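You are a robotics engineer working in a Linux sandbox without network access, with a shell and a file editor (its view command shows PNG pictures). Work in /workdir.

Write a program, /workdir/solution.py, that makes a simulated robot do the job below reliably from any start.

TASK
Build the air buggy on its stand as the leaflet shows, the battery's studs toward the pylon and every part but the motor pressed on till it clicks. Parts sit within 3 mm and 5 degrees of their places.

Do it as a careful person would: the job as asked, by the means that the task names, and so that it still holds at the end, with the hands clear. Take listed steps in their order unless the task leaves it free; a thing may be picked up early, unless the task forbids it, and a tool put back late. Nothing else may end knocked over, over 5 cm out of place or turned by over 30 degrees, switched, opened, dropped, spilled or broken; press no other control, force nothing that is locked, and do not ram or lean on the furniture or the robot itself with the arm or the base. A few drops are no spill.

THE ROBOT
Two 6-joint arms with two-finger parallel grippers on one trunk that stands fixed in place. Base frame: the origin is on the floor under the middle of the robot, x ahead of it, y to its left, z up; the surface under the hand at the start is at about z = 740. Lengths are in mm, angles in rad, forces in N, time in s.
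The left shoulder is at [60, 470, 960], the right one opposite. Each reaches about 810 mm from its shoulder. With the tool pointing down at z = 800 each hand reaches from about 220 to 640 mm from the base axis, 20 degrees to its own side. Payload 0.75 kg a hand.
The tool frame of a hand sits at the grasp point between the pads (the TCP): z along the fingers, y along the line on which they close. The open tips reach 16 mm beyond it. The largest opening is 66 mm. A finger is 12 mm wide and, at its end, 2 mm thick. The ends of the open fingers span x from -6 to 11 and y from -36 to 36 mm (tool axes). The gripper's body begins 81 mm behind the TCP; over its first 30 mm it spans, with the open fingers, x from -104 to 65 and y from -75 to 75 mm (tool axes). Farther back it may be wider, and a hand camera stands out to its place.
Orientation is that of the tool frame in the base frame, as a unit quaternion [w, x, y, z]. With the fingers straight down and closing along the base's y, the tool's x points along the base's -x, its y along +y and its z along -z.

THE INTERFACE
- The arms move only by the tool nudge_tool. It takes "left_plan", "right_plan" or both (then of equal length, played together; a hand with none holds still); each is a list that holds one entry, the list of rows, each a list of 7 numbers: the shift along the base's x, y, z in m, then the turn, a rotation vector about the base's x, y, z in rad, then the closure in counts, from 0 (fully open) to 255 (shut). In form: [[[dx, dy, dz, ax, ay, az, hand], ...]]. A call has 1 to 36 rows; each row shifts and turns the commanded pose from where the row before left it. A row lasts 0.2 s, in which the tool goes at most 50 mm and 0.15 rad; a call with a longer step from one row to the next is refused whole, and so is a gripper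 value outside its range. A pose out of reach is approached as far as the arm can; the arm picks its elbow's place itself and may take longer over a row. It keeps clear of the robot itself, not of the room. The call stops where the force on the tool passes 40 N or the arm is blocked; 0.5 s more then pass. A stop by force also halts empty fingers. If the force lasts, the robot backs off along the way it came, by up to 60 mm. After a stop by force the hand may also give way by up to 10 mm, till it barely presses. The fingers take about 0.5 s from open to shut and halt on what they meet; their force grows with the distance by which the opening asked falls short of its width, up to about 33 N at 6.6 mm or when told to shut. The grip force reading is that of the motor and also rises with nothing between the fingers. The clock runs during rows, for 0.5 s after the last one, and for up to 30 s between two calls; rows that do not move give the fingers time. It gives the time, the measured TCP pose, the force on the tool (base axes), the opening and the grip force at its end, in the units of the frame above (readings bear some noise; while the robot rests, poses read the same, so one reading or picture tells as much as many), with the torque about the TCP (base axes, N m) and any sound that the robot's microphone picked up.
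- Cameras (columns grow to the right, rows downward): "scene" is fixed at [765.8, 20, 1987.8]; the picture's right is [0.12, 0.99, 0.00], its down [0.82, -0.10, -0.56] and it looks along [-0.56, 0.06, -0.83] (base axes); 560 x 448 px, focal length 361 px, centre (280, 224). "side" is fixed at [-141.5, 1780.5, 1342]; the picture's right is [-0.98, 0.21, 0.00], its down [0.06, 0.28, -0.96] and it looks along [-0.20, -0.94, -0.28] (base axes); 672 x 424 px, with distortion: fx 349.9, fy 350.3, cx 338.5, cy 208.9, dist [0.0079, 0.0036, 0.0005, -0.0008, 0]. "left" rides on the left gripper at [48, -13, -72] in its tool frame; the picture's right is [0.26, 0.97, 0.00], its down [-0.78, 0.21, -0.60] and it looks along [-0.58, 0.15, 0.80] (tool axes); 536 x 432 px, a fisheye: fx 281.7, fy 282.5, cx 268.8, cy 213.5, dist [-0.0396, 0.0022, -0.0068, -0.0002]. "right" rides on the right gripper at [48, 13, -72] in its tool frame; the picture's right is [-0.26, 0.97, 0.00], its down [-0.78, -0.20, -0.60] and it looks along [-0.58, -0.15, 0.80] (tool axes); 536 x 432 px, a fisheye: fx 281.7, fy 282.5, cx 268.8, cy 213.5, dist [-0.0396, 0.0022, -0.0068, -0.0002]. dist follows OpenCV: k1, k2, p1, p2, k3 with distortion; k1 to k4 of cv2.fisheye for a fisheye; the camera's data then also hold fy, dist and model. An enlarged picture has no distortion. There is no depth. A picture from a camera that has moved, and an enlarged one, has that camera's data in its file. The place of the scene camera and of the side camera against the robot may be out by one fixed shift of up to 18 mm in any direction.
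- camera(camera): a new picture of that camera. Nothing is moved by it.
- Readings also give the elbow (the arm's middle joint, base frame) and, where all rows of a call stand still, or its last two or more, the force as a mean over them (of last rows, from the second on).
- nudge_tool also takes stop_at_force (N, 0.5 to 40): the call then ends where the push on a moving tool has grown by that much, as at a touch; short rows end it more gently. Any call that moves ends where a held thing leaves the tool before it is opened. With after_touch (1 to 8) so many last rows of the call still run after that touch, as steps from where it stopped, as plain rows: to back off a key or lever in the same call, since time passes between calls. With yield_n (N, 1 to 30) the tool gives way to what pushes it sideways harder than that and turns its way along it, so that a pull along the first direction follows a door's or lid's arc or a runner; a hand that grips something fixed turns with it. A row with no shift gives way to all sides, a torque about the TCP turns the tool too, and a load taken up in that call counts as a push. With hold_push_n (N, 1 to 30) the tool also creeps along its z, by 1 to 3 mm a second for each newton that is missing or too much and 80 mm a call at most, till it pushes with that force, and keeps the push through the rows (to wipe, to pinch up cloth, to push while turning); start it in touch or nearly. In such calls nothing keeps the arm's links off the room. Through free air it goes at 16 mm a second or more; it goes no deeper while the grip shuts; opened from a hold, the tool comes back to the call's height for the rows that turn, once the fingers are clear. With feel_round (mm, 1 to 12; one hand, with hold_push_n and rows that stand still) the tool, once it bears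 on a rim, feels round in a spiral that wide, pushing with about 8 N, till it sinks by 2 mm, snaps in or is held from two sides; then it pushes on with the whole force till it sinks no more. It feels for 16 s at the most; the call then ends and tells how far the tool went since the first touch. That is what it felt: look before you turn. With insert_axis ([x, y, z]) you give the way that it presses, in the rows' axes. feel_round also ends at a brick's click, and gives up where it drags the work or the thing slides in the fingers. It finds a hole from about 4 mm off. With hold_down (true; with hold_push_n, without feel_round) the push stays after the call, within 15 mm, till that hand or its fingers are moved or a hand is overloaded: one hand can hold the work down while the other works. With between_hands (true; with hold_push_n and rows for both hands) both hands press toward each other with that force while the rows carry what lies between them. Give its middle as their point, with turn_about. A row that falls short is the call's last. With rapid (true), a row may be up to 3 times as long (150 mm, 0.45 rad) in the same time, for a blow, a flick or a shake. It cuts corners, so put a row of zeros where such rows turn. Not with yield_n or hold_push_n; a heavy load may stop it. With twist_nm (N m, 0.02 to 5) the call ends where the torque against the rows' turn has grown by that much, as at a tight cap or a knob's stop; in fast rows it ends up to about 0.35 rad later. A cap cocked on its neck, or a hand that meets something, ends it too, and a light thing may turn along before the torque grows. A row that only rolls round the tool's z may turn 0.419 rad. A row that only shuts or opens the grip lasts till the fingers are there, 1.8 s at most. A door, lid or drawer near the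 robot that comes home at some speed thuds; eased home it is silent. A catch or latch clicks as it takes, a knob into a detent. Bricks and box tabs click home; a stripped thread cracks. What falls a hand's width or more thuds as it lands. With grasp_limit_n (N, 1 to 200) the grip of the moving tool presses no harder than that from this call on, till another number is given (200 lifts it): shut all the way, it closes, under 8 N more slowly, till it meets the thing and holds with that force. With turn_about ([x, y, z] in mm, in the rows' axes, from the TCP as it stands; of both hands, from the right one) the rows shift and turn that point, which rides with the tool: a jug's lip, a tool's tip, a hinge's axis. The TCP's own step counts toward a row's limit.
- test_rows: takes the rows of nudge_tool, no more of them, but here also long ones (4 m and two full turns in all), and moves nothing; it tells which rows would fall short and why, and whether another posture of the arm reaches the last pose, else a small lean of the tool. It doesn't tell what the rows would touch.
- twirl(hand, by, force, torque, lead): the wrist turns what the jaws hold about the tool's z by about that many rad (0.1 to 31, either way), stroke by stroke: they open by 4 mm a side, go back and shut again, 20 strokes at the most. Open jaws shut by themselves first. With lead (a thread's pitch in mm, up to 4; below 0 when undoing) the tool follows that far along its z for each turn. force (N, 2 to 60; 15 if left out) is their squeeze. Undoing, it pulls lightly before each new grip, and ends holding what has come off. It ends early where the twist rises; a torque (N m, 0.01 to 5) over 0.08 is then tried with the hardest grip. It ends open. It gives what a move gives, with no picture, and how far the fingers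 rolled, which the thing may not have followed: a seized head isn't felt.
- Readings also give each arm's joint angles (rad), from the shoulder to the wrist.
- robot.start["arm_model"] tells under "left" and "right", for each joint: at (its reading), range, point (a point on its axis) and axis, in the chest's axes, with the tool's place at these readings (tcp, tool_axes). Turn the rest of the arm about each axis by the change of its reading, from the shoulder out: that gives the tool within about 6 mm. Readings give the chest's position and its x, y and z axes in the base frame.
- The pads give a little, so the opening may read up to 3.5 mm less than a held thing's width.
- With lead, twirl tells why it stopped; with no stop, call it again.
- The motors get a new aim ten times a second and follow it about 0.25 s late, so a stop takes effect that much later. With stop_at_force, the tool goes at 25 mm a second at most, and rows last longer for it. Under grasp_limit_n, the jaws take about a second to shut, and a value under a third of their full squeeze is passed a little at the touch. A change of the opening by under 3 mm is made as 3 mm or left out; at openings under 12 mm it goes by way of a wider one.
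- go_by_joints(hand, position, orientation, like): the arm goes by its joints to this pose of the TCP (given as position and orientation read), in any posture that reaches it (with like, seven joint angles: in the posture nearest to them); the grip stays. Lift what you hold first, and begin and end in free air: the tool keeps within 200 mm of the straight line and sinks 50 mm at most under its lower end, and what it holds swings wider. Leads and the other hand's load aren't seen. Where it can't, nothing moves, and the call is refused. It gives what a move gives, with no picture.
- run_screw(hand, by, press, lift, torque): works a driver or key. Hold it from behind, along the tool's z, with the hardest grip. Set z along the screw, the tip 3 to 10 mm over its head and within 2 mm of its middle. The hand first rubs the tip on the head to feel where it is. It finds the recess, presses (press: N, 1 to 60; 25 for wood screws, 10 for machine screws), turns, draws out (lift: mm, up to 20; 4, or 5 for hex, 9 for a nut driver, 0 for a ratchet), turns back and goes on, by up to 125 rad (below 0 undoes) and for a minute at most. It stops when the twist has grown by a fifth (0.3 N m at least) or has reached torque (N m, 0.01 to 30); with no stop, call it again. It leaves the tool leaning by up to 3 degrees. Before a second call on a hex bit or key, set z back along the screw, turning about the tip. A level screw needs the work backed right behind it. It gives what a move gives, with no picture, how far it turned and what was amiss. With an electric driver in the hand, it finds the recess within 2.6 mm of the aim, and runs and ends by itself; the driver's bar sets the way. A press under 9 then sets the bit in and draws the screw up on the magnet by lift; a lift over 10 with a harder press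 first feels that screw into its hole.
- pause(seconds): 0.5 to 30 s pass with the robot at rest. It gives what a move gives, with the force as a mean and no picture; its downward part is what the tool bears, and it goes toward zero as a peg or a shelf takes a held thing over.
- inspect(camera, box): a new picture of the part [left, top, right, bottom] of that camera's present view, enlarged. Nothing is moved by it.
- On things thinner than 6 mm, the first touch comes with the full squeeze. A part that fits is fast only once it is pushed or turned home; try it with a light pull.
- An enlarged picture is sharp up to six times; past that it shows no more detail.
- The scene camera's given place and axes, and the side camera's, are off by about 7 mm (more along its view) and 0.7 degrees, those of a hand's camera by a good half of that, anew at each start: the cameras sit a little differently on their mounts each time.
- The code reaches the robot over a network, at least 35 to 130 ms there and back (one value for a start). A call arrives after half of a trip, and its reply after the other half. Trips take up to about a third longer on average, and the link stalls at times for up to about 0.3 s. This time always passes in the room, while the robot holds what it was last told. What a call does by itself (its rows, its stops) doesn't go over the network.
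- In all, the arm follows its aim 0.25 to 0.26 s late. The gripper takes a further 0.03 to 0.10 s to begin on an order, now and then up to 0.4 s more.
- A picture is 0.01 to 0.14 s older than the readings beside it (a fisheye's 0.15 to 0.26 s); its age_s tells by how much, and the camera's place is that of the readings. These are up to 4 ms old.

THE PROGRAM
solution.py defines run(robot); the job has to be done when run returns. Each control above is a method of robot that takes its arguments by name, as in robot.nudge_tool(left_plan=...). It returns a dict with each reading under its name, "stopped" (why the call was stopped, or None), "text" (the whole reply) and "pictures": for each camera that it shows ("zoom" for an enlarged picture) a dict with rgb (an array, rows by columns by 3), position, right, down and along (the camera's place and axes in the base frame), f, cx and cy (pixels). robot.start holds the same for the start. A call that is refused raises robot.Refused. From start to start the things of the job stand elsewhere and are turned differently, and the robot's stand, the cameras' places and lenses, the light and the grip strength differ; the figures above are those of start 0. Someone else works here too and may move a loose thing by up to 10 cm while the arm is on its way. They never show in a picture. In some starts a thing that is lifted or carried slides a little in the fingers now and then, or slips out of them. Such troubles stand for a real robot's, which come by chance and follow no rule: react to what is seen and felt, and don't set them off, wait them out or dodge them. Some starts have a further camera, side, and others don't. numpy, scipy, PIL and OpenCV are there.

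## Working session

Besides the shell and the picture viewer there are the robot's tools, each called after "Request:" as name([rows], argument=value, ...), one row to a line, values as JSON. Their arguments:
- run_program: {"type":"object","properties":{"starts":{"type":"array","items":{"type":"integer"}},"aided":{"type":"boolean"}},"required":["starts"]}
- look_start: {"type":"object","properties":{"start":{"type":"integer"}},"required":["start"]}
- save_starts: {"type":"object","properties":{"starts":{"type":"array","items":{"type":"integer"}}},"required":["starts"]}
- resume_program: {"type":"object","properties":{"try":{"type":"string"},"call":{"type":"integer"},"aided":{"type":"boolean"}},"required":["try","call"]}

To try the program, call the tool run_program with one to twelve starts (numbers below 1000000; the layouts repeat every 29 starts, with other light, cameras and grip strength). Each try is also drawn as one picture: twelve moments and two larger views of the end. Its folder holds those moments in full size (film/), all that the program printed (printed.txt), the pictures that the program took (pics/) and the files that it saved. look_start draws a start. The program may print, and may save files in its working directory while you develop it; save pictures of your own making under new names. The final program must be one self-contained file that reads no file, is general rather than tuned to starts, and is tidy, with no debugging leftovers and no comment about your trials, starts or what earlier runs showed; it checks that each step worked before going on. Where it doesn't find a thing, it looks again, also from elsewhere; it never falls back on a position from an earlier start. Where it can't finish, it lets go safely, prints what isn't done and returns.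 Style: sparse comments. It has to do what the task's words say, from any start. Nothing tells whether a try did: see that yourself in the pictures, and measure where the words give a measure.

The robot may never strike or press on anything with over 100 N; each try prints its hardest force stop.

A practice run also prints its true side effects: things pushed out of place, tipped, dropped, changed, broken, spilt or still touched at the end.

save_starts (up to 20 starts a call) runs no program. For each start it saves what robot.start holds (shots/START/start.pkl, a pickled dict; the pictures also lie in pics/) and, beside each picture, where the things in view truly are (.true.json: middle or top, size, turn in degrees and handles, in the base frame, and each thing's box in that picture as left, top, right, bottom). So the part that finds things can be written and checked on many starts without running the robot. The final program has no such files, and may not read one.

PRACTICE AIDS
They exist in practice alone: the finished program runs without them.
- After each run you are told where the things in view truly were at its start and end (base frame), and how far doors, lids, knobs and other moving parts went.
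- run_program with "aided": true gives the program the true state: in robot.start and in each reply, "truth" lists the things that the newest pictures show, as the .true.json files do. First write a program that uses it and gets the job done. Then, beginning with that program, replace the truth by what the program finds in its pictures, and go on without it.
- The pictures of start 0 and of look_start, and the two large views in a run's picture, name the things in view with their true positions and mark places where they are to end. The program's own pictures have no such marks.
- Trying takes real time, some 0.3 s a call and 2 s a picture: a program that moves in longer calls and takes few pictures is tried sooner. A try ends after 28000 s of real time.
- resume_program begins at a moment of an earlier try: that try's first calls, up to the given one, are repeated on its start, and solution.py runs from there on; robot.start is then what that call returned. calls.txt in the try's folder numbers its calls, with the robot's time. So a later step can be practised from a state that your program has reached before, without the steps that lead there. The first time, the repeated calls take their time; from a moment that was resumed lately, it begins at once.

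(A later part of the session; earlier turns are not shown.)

```bash
cd /workdir/dev; cat c_models.py d_kin.py
```

```text
# ---------------------------------------------------------------- the kit

MAT = -32


def chassis():
    solids = [block(28, (-98, 85), (-4.6, 0)), *frame(16, 26.8, 2.5, 0, 8, 1.2), *frame(13.2, 10.2, 2.8, 0, 12, 1.2, 62),
              block(37.5, 31, (MAT, -4.6), True), block(23, 50, (MAT, -4.6), True)]
    for s in (-1, 1):
        solids += [lathe([(2.5, 0), (2.5, 9.2), (1.7, 10)], (s * 16, -89)), lathe([(6.8, 0), (6.8, 11)], (s * 7, -54)),
                   block((s * 29, s * 37), 25, (-4.6, 1), True)]
        for y in (-58, 58):
            solids += [lathe([(2, s * 30), (2, s * 39.4), (1.4, s * 40)], (y, -10), 0, 16),
                       lathe([(4, s * 28), (4, s * 30)], (y, -10), 0, 16),
                       block((s * 24, s * 28), (y - 7, y + 7), (-15, -4.6), True)]
    return Shape(solids, [(ring(3.37, 11, (s * 7, -54)), Z) for s in (-1, 1)])


def wheel():
    tyre = lathe([(19.2, -6.5), (21, -5), (21, 5), (19.2, 6.5)], axis=0, sides=48)
    rings = ((15, -1), (15, 1), (5, -1), (3.3, -1), (4.5, 1))
    return Shape([tyre], [(ring(r, s * 6.5, axis=0), s * X) for r, s in rings])


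def battery():
    body = Solid(corners(13.25, (-24, 21), (0, 16)) + corners(12.05, (-22.8, 19.8), [17.2]))
    return Shape([body] + [lathe([(3.2, 21), (3.2, 24)], (x, 8.2), 1) for x in (-6.3, 6.3)])


def cab():
    roof = Solid(corners(17, (-16, 27), [21]) + corners(15, (-4, 25), [36]))
    lines = [(ring(4.2, 47, (0, 11)), Z),
             ([(-14, -14.7, 22.9), (14, -14.7, 22.9), (13, -5.9, 33.9), (-13, -5.9, 33.9)], unit(np.array([0, -5, 4])))]
    lines += [([(s * 16.75, -9, 24), (s * 16.75, 21, 24), (s * 15.45, 20, 34), (s * 15.45, -2, 34)], s * X) for s in (-1, 1)]
    return Shape([block(18.65, 29.5, (0, 21)), roof, lathe([(7, 36), (7, 47)], (0, 11))], lines)


def switch():
    return Shape([bevelled(13, 8, 0, 12.7, 1), lathe([(5, 12.7), (5, 15.7), (4, 16.7)])]
                 + [lathe([(1.4, -10), (2, -9.4), (2, 0)], (x, 0), sides=16) for x in (-7, 7)])


def bumper():
    return Shape([block(30, 7, (0, 13.5))], [(ring(2.85, 13.5, (x, 0)), Z) for x in (-16, 16)])


def pylon():
    head = Solid(corners(10, 7, [40]) + corners(12.9, 15.5, (44, 47)))
    return Shape([block(10, 7, (0, 40)), head, *walls(0, 12.9, 2.6, 12.9, 47, 53, 1.2), *walls(1, 15.5, 2.6, 12.9, 47, 51, 1)])


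def motor():
    section = np.array([(i * x, 0, k * z) for x, z in ((5.8, 7.5), (8.3, 5.4), (9.7, 2.5), (10, 0)) for i in (-1, 1) for k in (-1, 1)])
    can = Solid(np.vstack([section * [1 - b / 10, 0, 1 - b / 7.5] + y * Y for y, b in ((-12.5, .9), (-11.6, 0), (11.6, 0), (12.5, .9))]))
    return Shape([can, lathe([(3, 12.5), (3, 14)], axis=1, sides=16), lathe([(1, 14), (1, 22)], axis=1, sides=12)],
                 [([(-5, -7.5, s * 7.5), (5, -7.5, s * 7.5)], s * Z) for s in (-1, 1)])


def clamp():
    return Shape([bevelled(15.5, 8, 13.2, 17.2, 1.2)] + [block((s * 15.5, s * 13), 8, (0, 13.2)) for s in (-1, 1)])


def beacon():
    return Shape([lathe([(7, 0), (7, 10.7)]), lathe([(6, 10.7), (6, 16), (5.5, 20.2), (2.5, 23)]),
                  lathe([(1.4, -10), (2, -9.4), (2, 0)], sides=16)])


def propeller():
    stations = np.array([(5.8, 3, 1.4), (8.7, 4.95, 2.5), (12.6, 7.3, 2.95), (16.5, 9, 2.85), (20.4, 9.45, 2.9), (23.8, 8.3, 2.9),
                         (26.5, 6.2, 2.85), (28.45, 3.55, 1.8)])
    solids = [lathe([(6, 2.5), (6, 15), (5, 16)], axis=1), lathe([(3.3, 0), (3.3, 2.5)], axis=1, sides=16)]
    lines = [(ring(2.4, 0, axis=1), -Y)]
    for k in range(3):
        lead, trail = (carry(spin(Y * k * 120 * DEG), stations[:, [1, 2, 0]] * [s, s, 1] + 7.5 * Y) for s in (1, -1))
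        lines += [(np.vstack([lead, trail[::-1]]), Y), (np.vstack([lead, trail[::-1]]) - 1.5 * Y, -Y)]
        inner = [0.9 * a + 0.1 * b for a, b in ((lead, trail), (trail, lead))]
        solids += [Solid([edge[j] - t * Y for edge in inner for j in (i, i + 1) for t in (0.3, 1.2)], True) for i in range(len(lead) - 1)]
    return Shape(solids, lines)


def turns(axis, count):
    return np.array([spin(axis * 2 * np.pi * k / count) for k in range(count)])


class Kind:
    """A kind of part.

    It goes on along `way` and is guided over the last `travel` mm, while the other hand bears down on the work
    with the force `steady`. `twins` are the turns that leave it looking the same. `sites` are the (middle, axis,
    width, cost) of its grips, which keep out of `sweep`. It is laid out in the pose `stored` above the mat, maybe
    in a holder.
    """

    def __init__(self, name, shape, colour, seats, travel, sites, way=-Z, twins=turns(Z, 1), stored=pose(), holder=None,
                 steady=0, sweep=()):
        self.name, self.shape, self.colour, self.seats, self.travel, self.sites = name, shape, colour, seats, travel, sites
        self.way, self.twins, self.stored, self.holder, self.steady = way, twins, stored, holder and Shape(holder), steady
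        self.bulk = Shape([*shape.solids, *sweep]) if sweep else shape


def tube(radius, height, x=0):
    return lathe([(radius, -height), (radius, -0.2)], (x, 0), sides=16, plain=True)


CHASSIS = Kind('chassis', chassis(), 'wood', [], 0, [], stored=pose(-MAT * Z))
WHEEL = Kind('wheel', wheel(), 'black', [pose((s * 36.7, y, -10), turn(Z * np.pi * (s < 0))) for s in (1, -1) for y in (-58, 58)], 10,
             [((x, 0, z), Y, 42, c) for x, z, c in ((0, 1, 0), (2, 1, .2), (2, 3, .4), (3.5, 3, .9), (2, 6, 1.5), (4, 6, 2.5), (6, 2, 2.5), (6, 6, 4))], way=-X, twins=turns(X, 24),
             stored=pose(21 * Z), holder=[block(10, 12, (-21, -13), True), block(7, 17, (-21, -17.5), True)], steady=20)
BATTERY = Kind('battery', battery(), 'purple', [pose()], 8,
               [((0, -1.5, z), X, 26.5, c) for z, c in ((8.6, 0), (13, .2), (15, .6), (16.5, 1.5))]
               + [((0, -1.5, 8.6), Z, 17.2, 1)])
CAB = Kind('cab', cab(), 'teal', [pose()], 8,
           [((0, y, z), X, 37.3, c) for y, z, c in ((0, 12, 0), (0, 16, .3), (-12, 14, 1), (12, 14, 1))]
           + [((0, 0, 14), Y, 59, 3)])
SWITCH = Kind('switch', switch(), 'red', [pose((0, -54, 11))], 10,
              [((0, 0, z), axis, w, c) for axis, w in ((X, 26), (Y, 16)) for z, c in ((6, 0), (8.5, .3), (10.5, 1))],
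              twins=turns(Z, 2), stored=pose(11.3 * Z), holder=[tube(7, 11.3, x) for x in (-7, 7)])
BUMPER = Kind('bumper', bumper(), 'white', [pose((0, -89, 0))], 10,
              [((0, 0, z), Y, 14, c) for z, c in ((6.75, 0), (9, .3), (11, 1))] + [((0, 0, 6.75), Z, 13.5, 1), ((0, 0, 8), X, 60, 4)],
              twins=turns(Z, 2), steady=22)
PYLON = Kind('pylon', pylon(), 'blue', [pose((0, 62, 0))], 12,
             [((0, 0, 47), X, 25.8, 0), ((0, 0, 46.5), Y, 31, 0), ((0, 0, 28), X, 20, 0), ((0, 0, 24), Y, 14, 0)],
             twins=turns(Z, 2), holder=[block(15.7, 12.7, (0, 12), True)])
MOTOR = Kind('motor', motor(), 'red', [pose((0, 62, 54.5))], 6,
             [((0, 0, z), X, 20, c) for z, c in ((0, 0), (2.5, .2), (4, .6), (5.5, 2))] + [((0, 0, 0), Z, 15, 2)],
             twins=turns(Y, 2), stored=pose(15.3 * Z), holder=[block(10, 12, (-15.3, -7.6), True)])
CLAMP = Kind('clamp', clamp(), 'yellow', [pose((0, 62, 48.8))], 4.2,
             [((0, 0, z), X, 31, c) for z, c in ((12, 0), (8.6, .5))] + [((x, 0, 11), Y, 16, 3) for x in (-11, 11)],
             twins=turns(Z, 2))
BEACON = Kind('beacon', beacon(), 'red', [pose((0, 11, 47))], 10,
              [((0, 0, z), X, 14, c) for z, c in ((6, 0), (8, .3), (10, 1))],
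              twins=turns(Z, 24), stored=pose(11.3 * Z), holder=[tube(8.3, 11.3)])
PROPELLER = Kind('propeller', propeller(), 'orange', [pose((0, 76, 54.5), turn(Y * 90 * DEG))], 8,
                 [((0, y, 0), turn(Y * a * DEG) @ X, 12, c) for a in range(0, 60, 15) for y, c in ((13.3, 0), (14, .2), (14.7, .6), (15.7, 1.6))],
                 way=-Y, twins=turns(Y, 3), stored=pose(12 * Z, turn(X * 90 * DEG)),
                 holder=[lathe([(4, -12), (4, -0.2)], axis=1, sides=16, plain=True)], steady=22,
                 sweep=[lathe([(28.5, 4), (28.5, 10)], axis=1, plain=True)])
LEAFLET = [WHEEL] * 4 + [BATTERY, CAB, SWITCH, BUMPER, PYLON, MOTOR, CLAMP, PROPELLER, BEACON]
BACKDROP = Shape([Solid(corners((170, 400), 250, [MAT]) + corners((280, 400), 250, [190]), True)])

PAD, TIP = np.array([3.5, 0, 13]), np.array([3.5, 0, 16])


@functools.cache
def hand(opening, body=True):
    """The gripper in its tool frame, with a margin round its body; only the fingers' ends have edges to look for."""
    solids = [block(35, 82, (-130, -74), True), block((-111, 72), 35, (-145, -74), True),
              block((30, 76), 38, (-110, -68), True), block(40, 55, (-230, -125), True)] if body else []
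    for s in (-1, 1):
        tip, knee, root = (np.array(corners(xs, (s * (opening / 2 + a), s * (opening / 2 + b)), [z])) for xs, a, b, z in
                           (((-1.4, 8.4), -0.15, 2, 16), ((-13.9, 15.8), 3.4, 17.8, -20), ((-30, 28), 8, 31, -70)))
        solids += [Solid(np.vstack([tip, knee])), Solid(np.vstack([knee, root]), True)]
    return Shape(solids)


# ---------------------------------------------------------------- the arms' geometry

SIDE = {'left': -1, 'right': 1}
UPPER, FORE, HAND = np.array([60., 0, 300]), 300., 199.7
LOWEST = np.array([-3.05, -1.81, 0.30, -3.05, -1.83, -3.05])
HIGHEST = np.array([3.05, 1.22, 3.10, 3.05, 2.19, 3.05])


def chain(shoulder, q):
    """The tool's pose, and a point on and the direction of each joint's axis."""
    waist = turn(Z * q[0])
    upper = waist @ turn(Y * q[1])
    fore = upper @ turn(Y * q[2])
    rolled = fore @ turn(Z * q[3])
    tool = rolled @ turn(Y * q[4]) @ turn(Z * q[5])
    elbow = shoulder + upper @ UPPER
    wrist = elbow + FORE * fore[:, 2]
    return (pose(wrist + HAND * tool[:, 2], tool), np.array([shoulder, shoulder, elbow, wrist, wrist, wrist]),
            np.array([Z, waist[:, 1], waist[:, 1], fore[:, 2], rolled[:, 1], tool[:, 2]]))


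def jacobian(shoulder, q, point=(0, 0, 0)):
    tool, points, axes = chain(shoulder, q)
    return np.vstack([np.cross(axes, carry(tool, point) - points).T, axes.T])


def joints_for(shoulder, tools):
    """Joint angles (elbow up, wrist bent down) for one or many tool poses; NaN where they are out of reach."""
    tools = np.asarray(tools)
    x, y, z = np.moveaxis(tools[..., :3, 3] - HAND * tools[..., :3, 2] - shoulder, -1, 0)
    out, length, upper = np.hypot(x, y), np.sqrt(x * x + y * y + z * z), size(UPPER)
    bend = (length ** 2 - upper ** 2 - FORE ** 2) / (2 * upper * FORE)
    bend = np.arccos(np.where(np.abs(bend) < 1, bend, np.nan))
    lift = np.arctan2(out, z) - np.arctan2(FORE * np.sin(bend), upper + FORE * np.cos(bend))
    crank, waist, slope = np.arctan2(UPPER[0], UPPER[2]), np.arctan2(y, x), lift + bend
    cw, sw, cs, ss = np.cos(waist), np.sin(waist), np.cos(slope), np.sin(slope)
    fore = np.stack([np.stack(axis, -1) for axis in ((cw * cs, sw * cs, -ss), (-sw, cw, 0 * cw), (cw * ss, sw * ss, cs))], -2)
    m = fore @ tools[..., :3, :3]
    return np.stack([waist, lift - crank, bend + crank, np.arctan2(m[..., 1, 2], m[..., 0, 2]),
                     np.arccos(np.clip(m[..., 2, 2], -1, 1)), np.arctan2(m[..., 2, 1], -m[..., 2, 0])], -1)
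```

```bash
cd /workdir/dev; cat e_arm.py f_plan.py
```

```text
# ---------------------------------------------------------------- moving an arm

STIFFNESS = np.array([55, 290, 265, 150, 175, 20]) * 1000.
PLAY = np.array([2, 14, 5, 2.5, 3, 3]) / 1000
OPEN, LEAD = 66, 66


class Stopped(Trouble):
    pass


class Arm:
    """One arm: its calibration, and moves that allow for the sag and the friction of its joints."""

    def __init__(self, robot, name):
        self.robot, self.name, self.partner, self.lost = robot, name, None, True
        self.shoulder = np.array([60, -470 * SIDE[name], 960.])
        self.flips = np.array([SIDE[name], 1, 1, SIDE[name], 1, SIDE[name]])
        self.offsets, self.base = np.zeros(6), self.shoulder.copy()
        self.sag, self.side, self.closure, self.clicks = np.array([0, -0.02, 0, 0, 0, 0]), np.zeros(6), 0, 0
        self.read(robot.start)
        self.lens = robot.start['pictures'].get(name) or robot.camera(camera=name)['pictures'][name]
        axes = Rotation.from_matrix(np.array([self.lens[k] for k in ('right', 'down', 'along')]).T).as_matrix()
        self.mount = inverse(chain(self.shoulder, self.q)[0]) @ pose(self.lens['position'], axes)
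        self.home = pose([230, -400 * SIDE[name], 1010], np.diag([-1, 1, -1]))

    def read(self, reply):
        q = np.delete(reply[self.name + '_joint angles'], 2) * self.flips
        slope = jacobian(self.shoulder, q)[:3]
        miss = reply[self.name + '_position'] - chain(self.shoulder, q)[0][:3, 3]
        self.q = q + slope.T @ np.linalg.solve(slope @ slope.T + 1e4 * np.eye(3), miss)
        self.width = reply[self.name + '_grip_width']
        self.force = np.array(reply.get(self.name + '_mean force', reply[self.name + '_force']))

    def call(self, control, **arguments):
        """Calls the robot. A stop or a row that falls short leaves it unsure where the commands stand."""
        reply = getattr(self.robot, control)(**arguments)
        for arm in (self, self.partner):
            arm.read(reply)
        self.clicks += any(word in reply['text'].partition('heard:')[2] for word in ('snap', 'click'))
        trace(self, reply)  #dev
        if reply['stopped']:
            for arm in (self, self.partner):
                arm.aim, arm.lost = arm.q, True
            raise Stopped(f'the {self.name} arm was stopped: {reply["stopped"]}')
        if 'out of reach' in reply['text']:
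            self.aim, self.lost = self.q + self.sag, True
            raise Stopped(f'the {self.name} arm fell short')

    def pose_at(self, q):
        return chain(self.base, q + self.offsets)[0]

    def joints(self, tools):
        return joints_for(self.base, tools) - self.offsets

    @property
    def tool(self):
        return self.pose_at(self.q)

    @property
    def camera(self):
        return self.tool @ self.mount

    def jump(self, tool):
        """Goes through free air to a commanded pose, which also tells where the command stands."""
        self.aim = self.joints(tool) + self.sag
        aim = chain(self.shoulder, self.aim)[0]
        self.call('go_by_joints', hand=self.name, position=aim[:3, 3].tolist(), like=np.insert(self.aim * self.flips, 2, 0).tolist(),
                  orientation=np.roll(Rotation.from_matrix(aim[:3, :3]).as_quat(), 1).tolist())
        self.side, self.lost = np.zeros(6), False

    def send(self, aims):
        rows, last = [], chain(self.shoulder, self.aim)[0]
        for aim in aims:
            step = gap(last, chain(self.shoulder, aim)[0])
            for q in np.linspace(self.aim, aim, int(max(size(step[:3]) / 40, size(step[3:]) / 0.125)) + 2)[1:]:
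                tool = chain(self.shoulder, q)[0]
                rows.append([*(gap(last, tool) * [.001, .001, .001, 1, 1, 1]).round(9).tolist(), self.closure])
                last = tool
            self.aim = aim
        for k in range(0, len(rows), 36):
            self.call('nudge_tool', **{self.name + '_plan': [rows[k:k + 36]]})

    def follow(self, path):
        aims, last = [], self.q
        for q in path:
            self.side = np.clip(self.side + (q - last) / 0.002, -1, 1)
            aims.append(q + self.sag + PLAY * self.side)
            last = q
        self.send(aims + aims[-1:])
        self.sag += 0.4 * np.clip(self.aim - self.q - self.sag - PLAY * self.side, -0.02, 0.02)

    def slide(self, goal, pace=8):
        """A straight move that slows toward its end."""
        start = self.tool
        step = gap(start, goal)
        share = np.linspace(0, 1, int(1.5 * max(size(step[:3]), 200 * size(step[3:])) / pace) + 3)[1:]
        path = self.joints([shifted(start, step * s) for s in 1 - (1 - share) ** 1.5])
        if np.isnan(path).any():
            raise Trouble(f'the {self.name} arm cannot reach that far')
        self.follow(path)

    def miss(self, goal, point):
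        tool = self.tool
        return np.r_[carry(goal, point) - carry(tool, point), gap(tool, goal)[3:]]

    def correct(self, goal, point, way, slack):
        """One small step toward the goal. The point of the tool frame counts most, and less along the way."""
        weight = np.kron(np.diag([1., 20]), np.eye(3))
        weight[:3, :3] -= (1 - slack) * np.outer(way, way)
        slope = weight @ jacobian(self.base, self.q + self.offsets, point)
        miss, lag = weight @ self.miss(goal, point), self.aim - self.q - self.sag
        effort = np.array([10., 10, 10, 5, 5, 1])
        step = np.linalg.solve(slope.T @ slope + np.diag(effort ** 2), slope.T @ miss)
        if step[1] * lag[1] < 0.3 * PLAY[1] * abs(step[1]) and abs(step[1]) < 0.004:
            effort[1] = 2000
            step = np.linalg.solve(slope.T @ slope + np.diag(effort ** 2), slope.T @ miss)
        moving, sign = np.abs(step) * size(slope.T) > 0.15, np.sign(step)
        lag = np.where(moving, sign * np.clip(sign * lag, 0.6 * PLAY, 2 * PLAY + 0.008), lag)
        self.side = np.where(moving, sign, self.side)
        self.send([self.q + 0.85 * step + self.sag + lag] * 2)

    def settle(self, goal, point=PAD, way=Z, across=0.35, along=0.8, tries=10):
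        for _ in range(tries + 1):
            miss = self.miss(goal, point)
            ahead = miss[:3] @ way
            if size(miss[:3] - ahead * way) < across and abs(ahead) < along and size(miss[3:]) < 1.2 * DEG:
                return True
            self.correct(goal, point, way, 1 if abs(ahead) > along else 0.3)
        return False

    def bear(self, force, point, goal):
        """Presses with the force at the point of the tool frame, keeps the goal's attitude and gives way sideways.

        The waist is so soft that a level push takes a long lead of the command. A little force across the
        push shortens that lead, and what exceeds LEAD is given only for a moment.
        """
        slope = jacobian(self.base, self.q + self.offsets, point)
        give, across = slope[:3, 0] * size(slope[:3, 0]) / STIFFNESS[0], unit(np.cross(force, Z))
        if abs(give @ force) > LEAD:
            force = force - across * np.clip((give @ force - LEAD * np.sign(give @ force)) / (give @ across), -6.5, 6.5)
        back = np.linalg.pinv(slope, 1e-5)
        self.side = np.clip(back[:, :3] @ unit(force) / 0.001, -1, 1)
        upright = back[:, 3:] @ np.clip(gap(self.tool, goal)[3:], -DEG, DEG) * 0.7
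        rest, lead = self.q + upright + self.sag + PLAY * self.side, slope[:3].T @ force / STIFFNESS
        share = next((s for s in np.arange(1, 0, -0.02) if size(gap(self.tool, self.pose_at(rest + s * lead))[:3]) < LEAD + 4), 0)
        held = rest + share * lead
        steps = int(size(slope[:3] @ (held - self.aim)) / 12) + 1
        self.send([*np.linspace(self.aim, held, steps + 1)[1:], *[rest + lead] * (2 if share < 1 else 0), held])

    def grip(self, width):
        closure = int(np.clip(round((OPEN - width) * 255 / OPEN), 0, 255))
        if closure != self.closure:
            self.closure = closure
            self.send([self.aim] * 3)

    def fingers(self, body=True):
        return hand(round(2 * self.width) / 2, body)

    def photograph(self, points, margin):
        """An enlarged picture round the points, or None if they are out of view."""
        self.send([self.aim])
        seen = carry(inverse(self.camera), points)
        seen = seen[seen[:, 2] > 0.4 * size(seen)]
        if not len(seen):
            return None
        flat = seen[:, :2] / seen[:, 2:]
        half = max(np.ptp(flat, axis=0).max() / 2 + margin / seen[:, 2].mean(), 0.14)
        square = (flat.min(0) + flat.max(0)) / 2 + half * np.array([(-1, -1), (-1, 1), (1, -1), (1, 1)])
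        lens = self.lens
        matrix = np.array([[lens['f'], 0, lens['cx']], [0, lens['fy'], lens['cy']], [0, 0, 1.]])
        u, v = np.sort(cv2.fisheye.distortPoints(square[None], matrix, np.array(lens['dist'], float))[0].T)
        left, top, right, bottom = np.clip([u[1], v[1], u[2], v[2]], 0, np.tile(lens['rgb'].shape[1::-1], 2)).round().astype(int).tolist()
        if min(right - left, bottom - top) < 24:
            return None
        return Picture(self.robot.inspect(camera=self.name, box=[left, top, right, bottom])['pictures']['zoom'], self.camera)


# ---------------------------------------------------------------- choosing poses and ways

ATTITUDES = np.array([spin(lean * DEG * (turn(Z * way * DEG) @ X)) @ spin(Z * roll * DEG) @ spin(Y * np.pi)
                      for lean in (0, 15, 30, 40, 48, 55, 62) for way in range(0, 360, 20 if lean else 360) for roll in range(0, 360, 20)])
YAWS = turns(Z, 24)
PLATFORM = 215, 875


def raised(poses, step):
    out = np.array(poses)
    out[..., :3, 3] += step
    return out


def strain(arm, tools):
    """How awkward the tool poses are for the arm; infinite where it cannot work."""
    q = arm.joints(tools)
    cost = (((1.05 - q[..., 2]).clip(0) / 0.25) ** 2 + ((0.8 - q[..., 4]).clip(0) / 0.3) ** 2 + 0.3 * q[..., 3] ** 2
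            + 0.03 * q[..., 5] ** 2 + 2 * (1 + tools[..., 2, 2]) ** 2)
    fine = ((q > LOWEST + 0.15) & (q < HIGHEST - 0.15)).all(-1) & (q[..., 4] > 0.3) & (np.abs(q[..., 3]) < 2.4)
    return np.where(fine, cost, np.inf)


def effort(arm, tools, floor):
    """The strain of working at the tool poses, with room to lift the hand, its body clear of floor and platform."""
    body = np.vstack([s.points for s in hand(50).solids[:4]])
    cost = np.full(tools.shape[:-2], np.inf)
    down = tools[..., 2, 2] < 0.1
    cost[down] = strain(arm, tools[down])
    fine = np.isfinite(cost)
    x, z = (tools[fine][:, i, :3] @ body.T + tools[fine][:, i, 3:] for i in (0, 2))
    free = (z > np.where(x < PLATFORM[0], PLATFORM[1], floor + 5)).all(1)
    cost[fine] = np.where(free, np.maximum(cost[fine], strain(arm, raised(tools[fine], 28 * Z))), np.inf)
    return cost


@functools.cache
def grips(kind):
    """Tool poses in the part's frame that hold it, with their widths and costs."""
    found = []
    for middle, axis, width, cost in kind.sites:
        first = kind.way if abs(kind.way @ axis) < 0.5 else Y
        for angle, y in itertools.product(range(0, 360, 10), (axis, -axis)):
            z = turn(axis * angle * DEG) @ first
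            grip = pose(middle, np.c_[np.cross(y, z), y, z]) @ pose(-PAD)
            fingers = [(hand(min(width + extra, OPEN)), grip) for extra in (1.5, 8)]
            if min(middle[2] - kind.shape.middle[2], z[2]) < 0.3 and clearance(fingers, [(kind.bulk, pose())], 1) > 0.1:
                found.append((grip, width, cost))
    return [np.array(column) for column in zip(*found)]


@functools.cache
def rests(kind):
    """The poses above the mat in which the part can lie, most stable first, without their twins."""
    solids = kind.shape.solids
    hull = ConvexHull(kind.shape.points - np.average([s.middle for s in solids], 0, [s.volume for s in solids]))
    found = []
    for k in np.argsort(-hull.equations[:, 3]):
        down, corner = hull.equations[k, :3], hull.points[hull.simplices[k]]
        if (np.linalg.solve(corner.T, down) > -1e-3).all() and all((kind.twins[:, :3, :3] @ down @ d).max() < 0.96 for d in found):
            found.append(down)
    turned = [Rotation.align_vectors([-Z], [down])[0].as_matrix() for down in found]
    return np.array([pose(-(kind.shape.points @ r[2]).min() * Z, r) for r in turned])


def smooth(a, b, pace):
    """Joint angles from a to b, starting and ending gently."""
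    length = max(size((b - a)[:3] * [550, 550, 350]) / pace, np.abs(b - a)[3:].sum() / 0.11)
    share = np.linspace(0, 1, int(1.3 * length) + 3)[1:, None]
    return a + (b - a) * (share - 0.6 * np.sin(2 * np.pi * share) / (2 * np.pi))


def balls(arm, tools, width):
    """Centres and radii of balls that cover the hand and the forearm at the tool poses."""
    fingers = [(x, s * (width / 2 + y), z, r) for s in (-1, 1) for x, y, z, r in ((3, 3, 6, 10), (1, 10, -17, 18), (0, 18, -52, 31))]
    body = [(0, y, -103, 36) for y in (-52, -26, 0, 26, 52)] + [(-76, 0, -110, 42), (-42, 0, -110, 40), (46, 0, -94, 36), (0, 0, -150, 48)]
    fixed = np.array(fingers + body)
    centres = tools[..., None, :3, 3] + fixed[:, :3] @ np.swapaxes(tools[..., :3, :3], -1, -2)
    waist, lift = np.moveaxis(joints_for(arm.base, tools)[..., :2], -1, 0)
    out, up = UPPER[0] * np.cos(lift) + UPPER[2] * np.sin(lift), UPPER[2] * np.cos(lift) - UPPER[0] * np.sin(lift)
    elbow, wrist = arm.base + np.stack([out * np.cos(waist), out * np.sin(waist), up], -1), tools[..., :3, 3] - HAND * tools[..., :3, 2]
    return np.concatenate([centres, np.linspace(wrist, elbow, 6, axis=-2)], -2), np.r_[fixed[:, 3], [46] * 6]


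def apart(first, second):
    return (size(first[0][..., None, :] - second[0]) - first[1][:, None] - second[1]).min((-1, -2))


def route(arm, goal, load, obstacles, other):
    """The lowest clear way through the joints to the goal. The load is a list of (shape, pose in the tool frame)."""
    def bodies(q):
        tool = arm.pose_at(q)
        return [(shape, tool @ at) for shape, at in [(arm.fingers(), pose()), *load]]

    def room(q):
        return min(clearance(bodies(q), obstacles, 20), apart(balls(arm, arm.pose_at(q), arm.width), other))

    def lowest(q):
        return min(carry(at, shape.points)[:, 2].min() for shape, at in bodies(q))

    def lifted(q, height):
        for _ in range(3):
            q = q - np.eye(6)[1] * max(0, height - lowest(q)) / size(arm.pose_at(q)[:2, 3] - arm.base[:2])
        return q

    def clear(a, b):
        return all(room(q) >= min(14, *(m + 200 * size(q - e) for m, e in zip(margins, (start, end)))) for q in smooth(a, b, 12))

    start, end = arm.q, arm.joints(goal)
    if np.isnan(end).any():
        raise Trouble(f'the {arm.name} arm cannot reach that far')
    margins = [max(0.8 * room(q) - 1, 0.01) for q in (start, end)]
    for swing, rise in itertools.product((0, 0.12, 0.25), (0, 15, 30, 45, 60, 80, 110, 150)):
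        height, aside = min(lowest(start), lowest(end)) + rise, np.eye(6)[0] * swing * -SIDE[arm.name]
        posts = [lifted(q, height) for q in (start, start + aside, end + aside, end)]
        if all(clear(a, b) for a, b in zip(posts, posts[1:]) if size(a - b) > 1e-4):
            posts = [start, *posts, end]
            return np.vstack([smooth(a, b, 30) for a, b in zip(posts, posts[1:]) if size(a - b) > 1e-4] + [[end]])
    raise Trouble(f'the {arm.name} arm finds no free way')


def retreat(tool, way=0):
    return unit(Z - tool[:3, 2] - way)


def crowding(tool, opening, obstacles, least=0.8, way=0):
    room = min(clearance([(hand(min(opening, OPEN)), raised(tool, back * retreat(tool, way)))], obstacles, 5 + back / 5) - back / 5
               for back in (0, 12))
    return np.inf if room < least else ((5 - room) / 2.5) ** 2


class Bearing:
    """The poses in which an arm can bear down with its shut fingers on one of the spots, and their costs."""

    def __init__(self, arm, spots, costs, floor, obstacles):
        tips = (TIP + corners(4.9, 2, [0])) @ np.swapaxes(ATTITUDES[:, :3, :3], 1, 2)
        reach = np.c_[tips[..., :2].mean(1), tips[..., 2].min(1)]
        tools = np.concatenate([raised(ATTITUDES, spot - reach) for spot in spots])
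        cost = 0.4 * effort(arm, tools, floor) + np.repeat(costs, len(ATTITUDES))
        order = np.argsort(cost)[:np.isfinite(cost).sum()]
        self.arm, self.tools, self.cost, self.obstacles, self.extra = arm, tools[order], cost[order], obstacles, {}
        self.centres, self.radii = balls(arm, self.tools, 0)

    def crowded(self, k):
        if k not in self.extra:
            self.extra[k] = crowding(raised(self.tools[k], 5 * Z), 0, self.obstacles, 3.6)
        return self.extra[k]

    def beside(self, other):
        """The cost and the tool pose of the best of them that keeps clear of the other arm's balls."""
        best = np.inf, None
        for first in range(0, len(self.cost), 150):
            if self.cost[first] > best[0] - 0.3:
                break
            room = apart((self.centres[first:first + 150], self.radii), other)
            cost = self.cost[first:first + 150] + np.where(room < 6, np.inf, ((36 - room).clip(0) / 16) ** 2)
            for k in np.argsort(cost):
                if cost[k] < best[0] and cost[k] + self.crowded(first + k) < best[0]:
                    best = cost[k] + self.crowded(first + k), self.tools[first + k]
        return best


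def first_move(arms, kind, starts, stops, seats, floor, hindrance, held=None):
    """The cheapest chain of grips that takes a part from one of the starts, by way of stops, to one of the seats.

    hindrance(arm, tool, width, start, seat) is the cost of what lies round a hand; held is the (arm, grip, width)
    that has the part already. Returns the chain's cost and its first move: the start, the arm, the tool's pose
    and opening there, the part's next pose, and whether that is a seat.
    """
    frames, widths, costs = grips(kind)
    if held:
        frames, widths, costs = np.r_[frames, [held[1]]], np.r_[widths, held[2]], np.r_[costs, 0]
    places = np.array([*starts, *stops, *seats])
    tools = places[:, None, None] @ (kind.twins @ frames[:, None])
    table, checked = np.array([effort(arm, tools, floor) for arm in arms]), set()
    if held:
        table[:, 0] = np.inf
        table[arms.index(held[0]), 0, -1, 0] = 0
        checked.add((arms.index(held[0]), 0, len(frames) - 1, 0))
    least = table.min(3)
    toll = np.r_[[np.inf] * len(starts), [6] * len(stops), [0] * len(seats)]
    seated = np.arange(len(places)) >= len(places) - len(seats)
    while True:
        value = np.where(seated, 0, np.inf)
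        for _ in range(4 if len(stops) else 1):
            onward = least + (value + toll)[:, None]
            total = least + (costs + onward.min(1))[:, None]
            value = np.where(seated, 0, total.min((0, 2)))
        start = here = value[:len(starts)].argmin()
        if not np.isfinite(value[start]):
            return np.inf, None
        moves, known = [], len(checked)
        while not seated[here] and len(moves) < 4:
            a, g = np.unravel_index(total[:, here].argmin(), total[:, here].shape)
            there = onward[a, :, g].argmin()
            ends = [(a, p, g, table[a, p, g].argmin()) for p in (here, there)]
            moves.append((start, arms[a], tools[ends[0][1:]], widths[g], places[there] @ kind.twins[ends[1][3]], seated[there]))
            for end in set(ends) - checked:
                p = end[1]
                checked.add(end)
                table[end] += hindrance(arms[a], tools[end[1:]], widths[g], p if p < len(starts) else start, places[p] if seated[p] else None)
                least[a, p, g] = table[a, p, g].min()
            here = there
        if len(checked) == known:
            note('chain', [(m[1].name, np.round(np.arccos(-m[2][2, 2]) / DEG), m[3], m[4][:3, 3].round()) for m in moves], known)  #dev
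            return value[start], moves[0]
```

```bash
cd /workdir/dev; cat g_scene.py
```

```text
# ---------------------------------------------------------------- knowing where things are

COLOURS = {  # hue in degrees, saturation and value: from, to
    'green': (75, 135, 0.2, 1, 0.2, 1), 'wood': (15, 55, 0.15, 0.7, 0.3, 1), 'black': (-60, 300, 0, 1, 0, 0.3),
    'purple': (250, 300, 0.25, 1, 0.2, 1), 'teal': (135, 180, 0.3, 1, 0.25, 1), 'red': (-20, 14, 0.45, 1, 0.25, 1),
    'white': (-60, 300, 0, 0.22, 0.6, 1), 'blue': (200, 240, 0.3, 1, 0.2, 1), 'yellow': (42, 66, 0.45, 1, 0.4, 1),
    'orange': (14, 42, 0.6, 1, 0.45, 1)}
GROUND = Shape([block(600, 600, (MAT - 50, MAT), True)])


def tinted(picture, colour):
    hue, saturation, value = cv2.split(cv2.cvtColor(picture.smooth / 255, cv2.COLOR_RGB2HSV))
    limits = COLOURS[colour]
    hue = (hue + 60) % 360 - 60
    return np.all([(c >= a) & (c <= b) for c, a, b in zip((hue, saturation, value), limits[::2], limits[1::2])], 0).astype(np.uint8)


def blobs(picture, colour, height, screens):
    """Where the patches of the colour on the mat lie, taken at the given height; the largest first."""
    mat, green = np.zeros(picture.limit[::-1], np.uint8), cv2.findNonZero(cv2.erode(tinted(picture, 'green'), np.ones((7, 7))))
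    if green is None:
        return []
    cv2.fillConvexPoly(mat, cv2.convexHull(green), 1)
    eye = picture.camera[:3, 3]
    for shape, at in screens:
        for solid in shape.solids:
            points = carry(inverse(picture.camera) @ at, solid.points)
            if points[:, 2].min() > 2:
                outline = cv2.convexHull(picture.project(points).clip(-2e4, 2e4).astype(np.int32))
                cv2.fillConvexPoly(mat, outline, 0)
                cv2.polylines(mat, [outline], True, 0, 9)
    mask = cv2.morphologyEx(tinted(picture, colour) & mat, cv2.MORPH_CLOSE, np.ones((7, 7)))
    _, _, stats, centres = cv2.connectedComponentsWithStats(cv2.morphologyEx(mask, cv2.MORPH_OPEN, np.ones((2, 2))))
    found = []
    for (left, top, wide, high, area) in sorted(stats[1:].tolist(), key=lambda s: -s[4]):
        ray = picture.camera[:3, :3] @ picture.ray(np.array([left + wide / 2, top + high / 2]))
        distance = (height - eye[2]) / min(ray[2], -1e-3)
        if ray[2] < -0.4 and area * (distance / picture.f) ** 2 > (120 if colour in ('black', 'white') else 20):
            found.append(eye + distance * ray)
    return found


def hole_first(picture, at, screens):
    """The wheel's pose, turned round if its hub shows that the hole lies at the other side."""
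    eye = inverse(at) @ picture.camera[:, 3]
    face = np.sign(eye[0])
    hub = carry(at, np.vstack([ring(r, face * 6.5, axis=0, sides=16) for r in (0.7, 1.4, 2, 2.6)]))
    pixels = picture.project(carry(inverse(picture.camera), hub)).astype(np.float32)
    hidden = any(shape.hides(carry(inverse(there), hub), (inverse(there) @ picture.camera)[:3, 3]).any() for shape, there in screens)
    dark, light = np.percentile(cv2.remap(picture.smooth[..., 0], pixels[None], None, cv2.INTER_LINEAR), (8, 92))
    note('hub', face, dark, light, dark / light, unit(eye[:3] - face * 6.5 * X)[0], hidden)  #dev
    if hidden or abs(unit(eye[:3] - face * 6.5 * X)[0]) < 0.2 or not picture.inside(pixels).all():
        return at
    return at if (dark < 0.82 * light) == (face < 0) else at @ spin(Z * np.pi)


class Part:
    def __init__(self, kind, at):
        self.kind, self.at = kind, at

    def body(self):
        return self.kind.shape, self.at

    def points(self):
        return carry(self.at, self.kind.shape.points)


class Bench:
    """The arms, and what is known of the buggy and of the parts round it."""

    def __init__(self, robot):
        self.arms = [Arm(robot, name) for name in ('left', 'right')]
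        for arm in self.arms:
            arm.partner = self.arms[arm is self.arms[0]]
        self.chassis = self.stand = None
        self.buggy, self.mounted, self.loose, self.holders = CHASSIS.shape, [], [], []
        self.held = {arm: None for arm in self.arms}
        self.floor = 765

    def things(self, but=None):
        buggy = [] if self.chassis is None else [(self.buggy, self.chassis)]
        return buggy + self.holders + [part.body() for part in self.loose if part is not but]

    def obstacles(self, but=None):
        room = [(GROUND, pose([450, 0, self.floor - MAT]))] if self.stand is None else [(GROUND, self.stand), (BACKDROP, self.stand)]
        return room + self.things(but)

    def load(self, arm):
        return [self.held[arm].body()] if self.held[arm] else []

    def hands(self):
        return [(shape, arm.tool @ at) for arm in self.arms for shape, at in [(arm.fingers(False), pose()), *self.load(arm)]]

    def travel(self, arm, goal):
        other = arm.partner
        if arm.lost:
            arm.jump(arm.tool)
        arm.follow(route(arm, goal, self.load(arm), self.obstacles(), balls(other, other.tool, other.width)))

    def park(self, arm):
        if size(gap(arm.tool, arm.home)[:3]) > 40:
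            self.travel(arm, arm.home)

    def viewpoints(self, arm, target, distance):
        """Tool poses from which the camera sees the target past the fingers, and their costs."""
        sight = ATTITUDES[:, :3, :3] @ unit(np.array([-0.3, -0.08 * SIDE[arm.name], 0.95]))
        tools = raised(ATTITUDES, target - distance * sight - ATTITUDES[:, :3, :3] @ arm.mount[:3, 3])
        steep = ((sight[:, 2] + 0.9).clip(0) / 0.12) ** 2
        return tools, np.where(sight[:, 2] < -0.55, strain(arm, tools) + steep, np.inf)

    def view(self, target, distance, arm=None, bias=None):
        """Brings a hand camera to bear on the target and returns that arm."""
        options = []
        for a in [arm] if arm else self.arms:
            tools, cost = self.viewpoints(a, target, distance)
            q = np.nan_to_num(a.joints(tools))
            cost = cost + (bias(q) if bias else 0.15 * size(q - a.q) ** 2)
            options += [(cost[k], a, tools[k]) for k in np.argsort(cost)[:60] if np.isfinite(cost[k])]
        for _, a, tool in sorted(options, key=lambda o: o[0]):
            if clearance([(hand(OPEN), tool)], self.obstacles(), 30) >= 30:
                self.park(a.partner)
                a.grip(OPEN)
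                self.travel(a, tool)
                a.send([a.aim])
                return a
        return None

    # ------------------------------------------------------------ the chassis and the calibration

    def find_chassis(self):
        for target in ((450, -20), (450, 110), (450, -150), (540, -20), (350, -20), (450, 240), (450, -280)):
            arm = self.view(np.r_[target, self.floor], 340)
            wide = arm and arm.photograph([np.r_[target, self.floor]], 230)
            for spot in blobs(wide, 'wood', self.floor - MAT, self.hands())[:3] if wide else ():
                picture = arm.photograph([spot], 125)
                if picture:
                    guesses = raised(turns(Z, 60), spot)
                    score, at, _ = Fit(picture, CHASSIS.shape, self.hands()).best(guesses, spread((14, 14, 14), 3), 3, 8)
                    if score > 0.45:
                        return at
        raise Trouble('the chassis is not to be seen')

    def calibrate(self):
        """Finds the joints' offsets and the cameras' mounts from pictures of the chassis and of the fingers."""
        self.chassis = self.find_chassis()
        self.chassis = pose(self.chassis[:3, 3], turn(Z * np.arctan2(self.chassis[1, 0], self.chassis[0, 0])))
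        given, sights = [arm.mount for arm in self.arms], []
        for arm in self.arms:
            visited, fingers = [], []
            for k in range(16):
                if len(visited) == 9:
                    break
                def novelty(q):
                    return sum(5 * np.exp(-size((q - v) * [2, 2, 2, 1.5, 1.5, 0.6]) ** 2 / 1.5) for v in visited) + 0 * q[:, 0]
                target = carry(self.chassis, [0, (-40, 40, 0)[k % 3], 0])
                if not any(self.view(target, d, arm, novelty) for d in (205 + 15 * (k % 4), 290, 350)):
                    continue
                points = carry(self.chassis, CHASSIS.shape.points)
                picture = arm.photograph(points, 20 if len(visited) < 4 else 6)
                doubt = spread(14, 3) if len(visited) < 4 else spread(4, 1.5)
                score, at, covariance = Fit(picture, CHASSIS.shape, self.hands()).best(self.chassis, doubt, 14)
                if score > 0.5:
                    visited.append(arm.q)
                    axes = np.kron(np.eye(2), arm.camera[:3, :3])
                    sights.append((arm, arm.q, inverse(arm.camera) @ at, axes.T @ covariance @ axes + spread(0.15, 0.1)))
                    self.adjust(sights, given)
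                    if len(visited) > 5 and len(fingers) < 2:
                        fingers += self.sight_fingers(arm)
            sights += fingers
            self.adjust(sights, given)
            if not fingers:
                raise Trouble(f'the {arm.name} camera cannot be calibrated')
        self.stand = self.chassis
        self.floor = self.stand[2, 3] + MAT

    def sight_fingers(self, arm):
        arm.grip(30)
        picture = arm.photograph(carry(arm.tool, TIP + corners(5, 17, (-16, 0))), 6)
        score, at, covariance = Fit(picture, hand(arm.width, False)).best(arm.tool, spread(1.5, 1.2), 24, 6)
        axes = np.kron(np.eye(2), arm.camera[:3, :3])
        return [(arm, None, inverse(arm.camera) @ at, axes.T @ covariance @ axes + spread(0.2, 0.3))] if score > 0.45 else []

    def adjust(self, sights, given):
        own = np.r_[np.array([1.5, 1, 1, 2.5, 2, 2.5]) * DEG, [0.7] * 3, [4] * 3, [0.7 * DEG] * 3]
        belief = 1 / np.r_[own, own, 100, 100, 30, 0.002, 0.002, 1] ** 2
        for _ in range(4):
            state = [np.r_[a.offsets, a.base - a.shoulder, gap(pose(), inverse(m) @ a.mount)] for a, m in zip(self.arms, given)]
            state = np.r_[state[0], state[1], 0, 0, 0, np.cross(Z, self.chassis[:3, 2])[:2], 0]
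            firm, pull = np.diag(belief), -belief * state
            for arm, q, seen, covariance in sights:
                slope, k = np.zeros((6, 36)), 15 * self.arms.index(arm)
                tool = pose() if q is None else arm.pose_at(q)
                camera = tool @ arm.mount
                at = camera @ seen
                slope[:, k + 9:k + 15] = lever(camera, at[:3, 3])
                if q is not None:
                    slope[:, k:k + 6] = jacobian(arm.base, q + arm.offsets, (arm.mount @ seen)[:3, 3])
                    slope[:3, k + 6:k + 9], slope[:, 30:] = np.eye(3), -np.eye(6)
                axes, miss = np.kron(np.eye(2), camera[:3, :3]), gap(at, pose() if q is None else self.chassis)
                weight = np.linalg.inv(axes @ covariance @ axes.T)
                weight /= 1 + miss @ weight @ miss / 40 * (_ > 1)
                firm, pull = firm + slope.T @ weight @ slope, pull + slope.T @ weight @ miss
            step = np.linalg.solve(firm, pull)
            self.chassis = shifted(self.chassis, step[30:])
            for arm, part in zip(self.arms, (step[:15], step[15:30])):
                arm.offsets, arm.base, arm.mount = arm.offsets + part[:6], arm.base + part[6:9], arm.mount @ shifted(pose(), part[9:])

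    # ------------------------------------------------------------ loose parts

    def identify(self, arm, spot, kinds, fallen):
        """The kind and pose that explain the thing at the spot best."""
        picture = arm.photograph([spot], max(k.shape.radius for k in kinds) + 12)
        found = []
        for kind in kinds if picture else ():
            for stored, lying in ((True, [kind.stored]), (False, rests(kind) if fallen else ())):
                guesses = [raised(yaw @ rest, np.r_[0, 0, self.floor]) for rest in lying for yaw in YAWS]
                if guesses:
                    eye = picture.camera[:3, 3]
                    middles = np.array([carry(g, kind.shape.middle) for g in guesses])
                    guesses = raised(guesses, eye + (spot - eye) * (middles[:, 2:] - eye[2]) / (spot[2] - eye[2]) - middles)
                    fit = Fit(picture, kind.shape, self.things() + self.hands(), [kind.holder] if stored and kind.holder else [])
                    score, at, _ = fit.best(guesses, spread((6, 6, 1.5), (1.5, 1.5, 6)), 1, 6)
                    found.append((score, kind, hole_first(picture, at, self.hands()) if kind is WHEEL else at, stored))
        return max(found, key=lambda f: f[0], default=(0, None, None, False))

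    def missing(self):
        kinds = list(LEAFLET)
        for part in [*self.mounted, *self.loose, *filter(None, self.held.values())]:
            kinds.remove(part.kind)
        return kinds

    def survey(self, targets, fallen):
        """Looks at the targets in turn until no part is missing."""
        for target in targets:
            if not self.missing():
                return
            arm = self.view(target, 270)
            wide = arm and arm.photograph([target], 135)
            for colour in dict.fromkeys(k.colour for k in self.missing()) if wide else ():
                for spot in blobs(wide, colour, self.floor + 15, self.things() + self.hands())[:6]:
                    kinds = [k for k in dict.fromkeys(self.missing()) if k.colour == colour]
                    if kinds and all(size(spot - carry(p.at, p.kind.shape.middle)) > 20 for p in self.loose):
                        score, kind, at, stored = self.identify(arm, spot, kinds, fallen)
                        if score > 0.5:
                            self.loose.append(Part(kind, at))
                            if stored and kind.holder:
                                self.holders.append((kind.holder, at))
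                            note('found', kind.name, score, at[:3, 3], turn_of(at[:3, :3]) / DEG)  #dev
```

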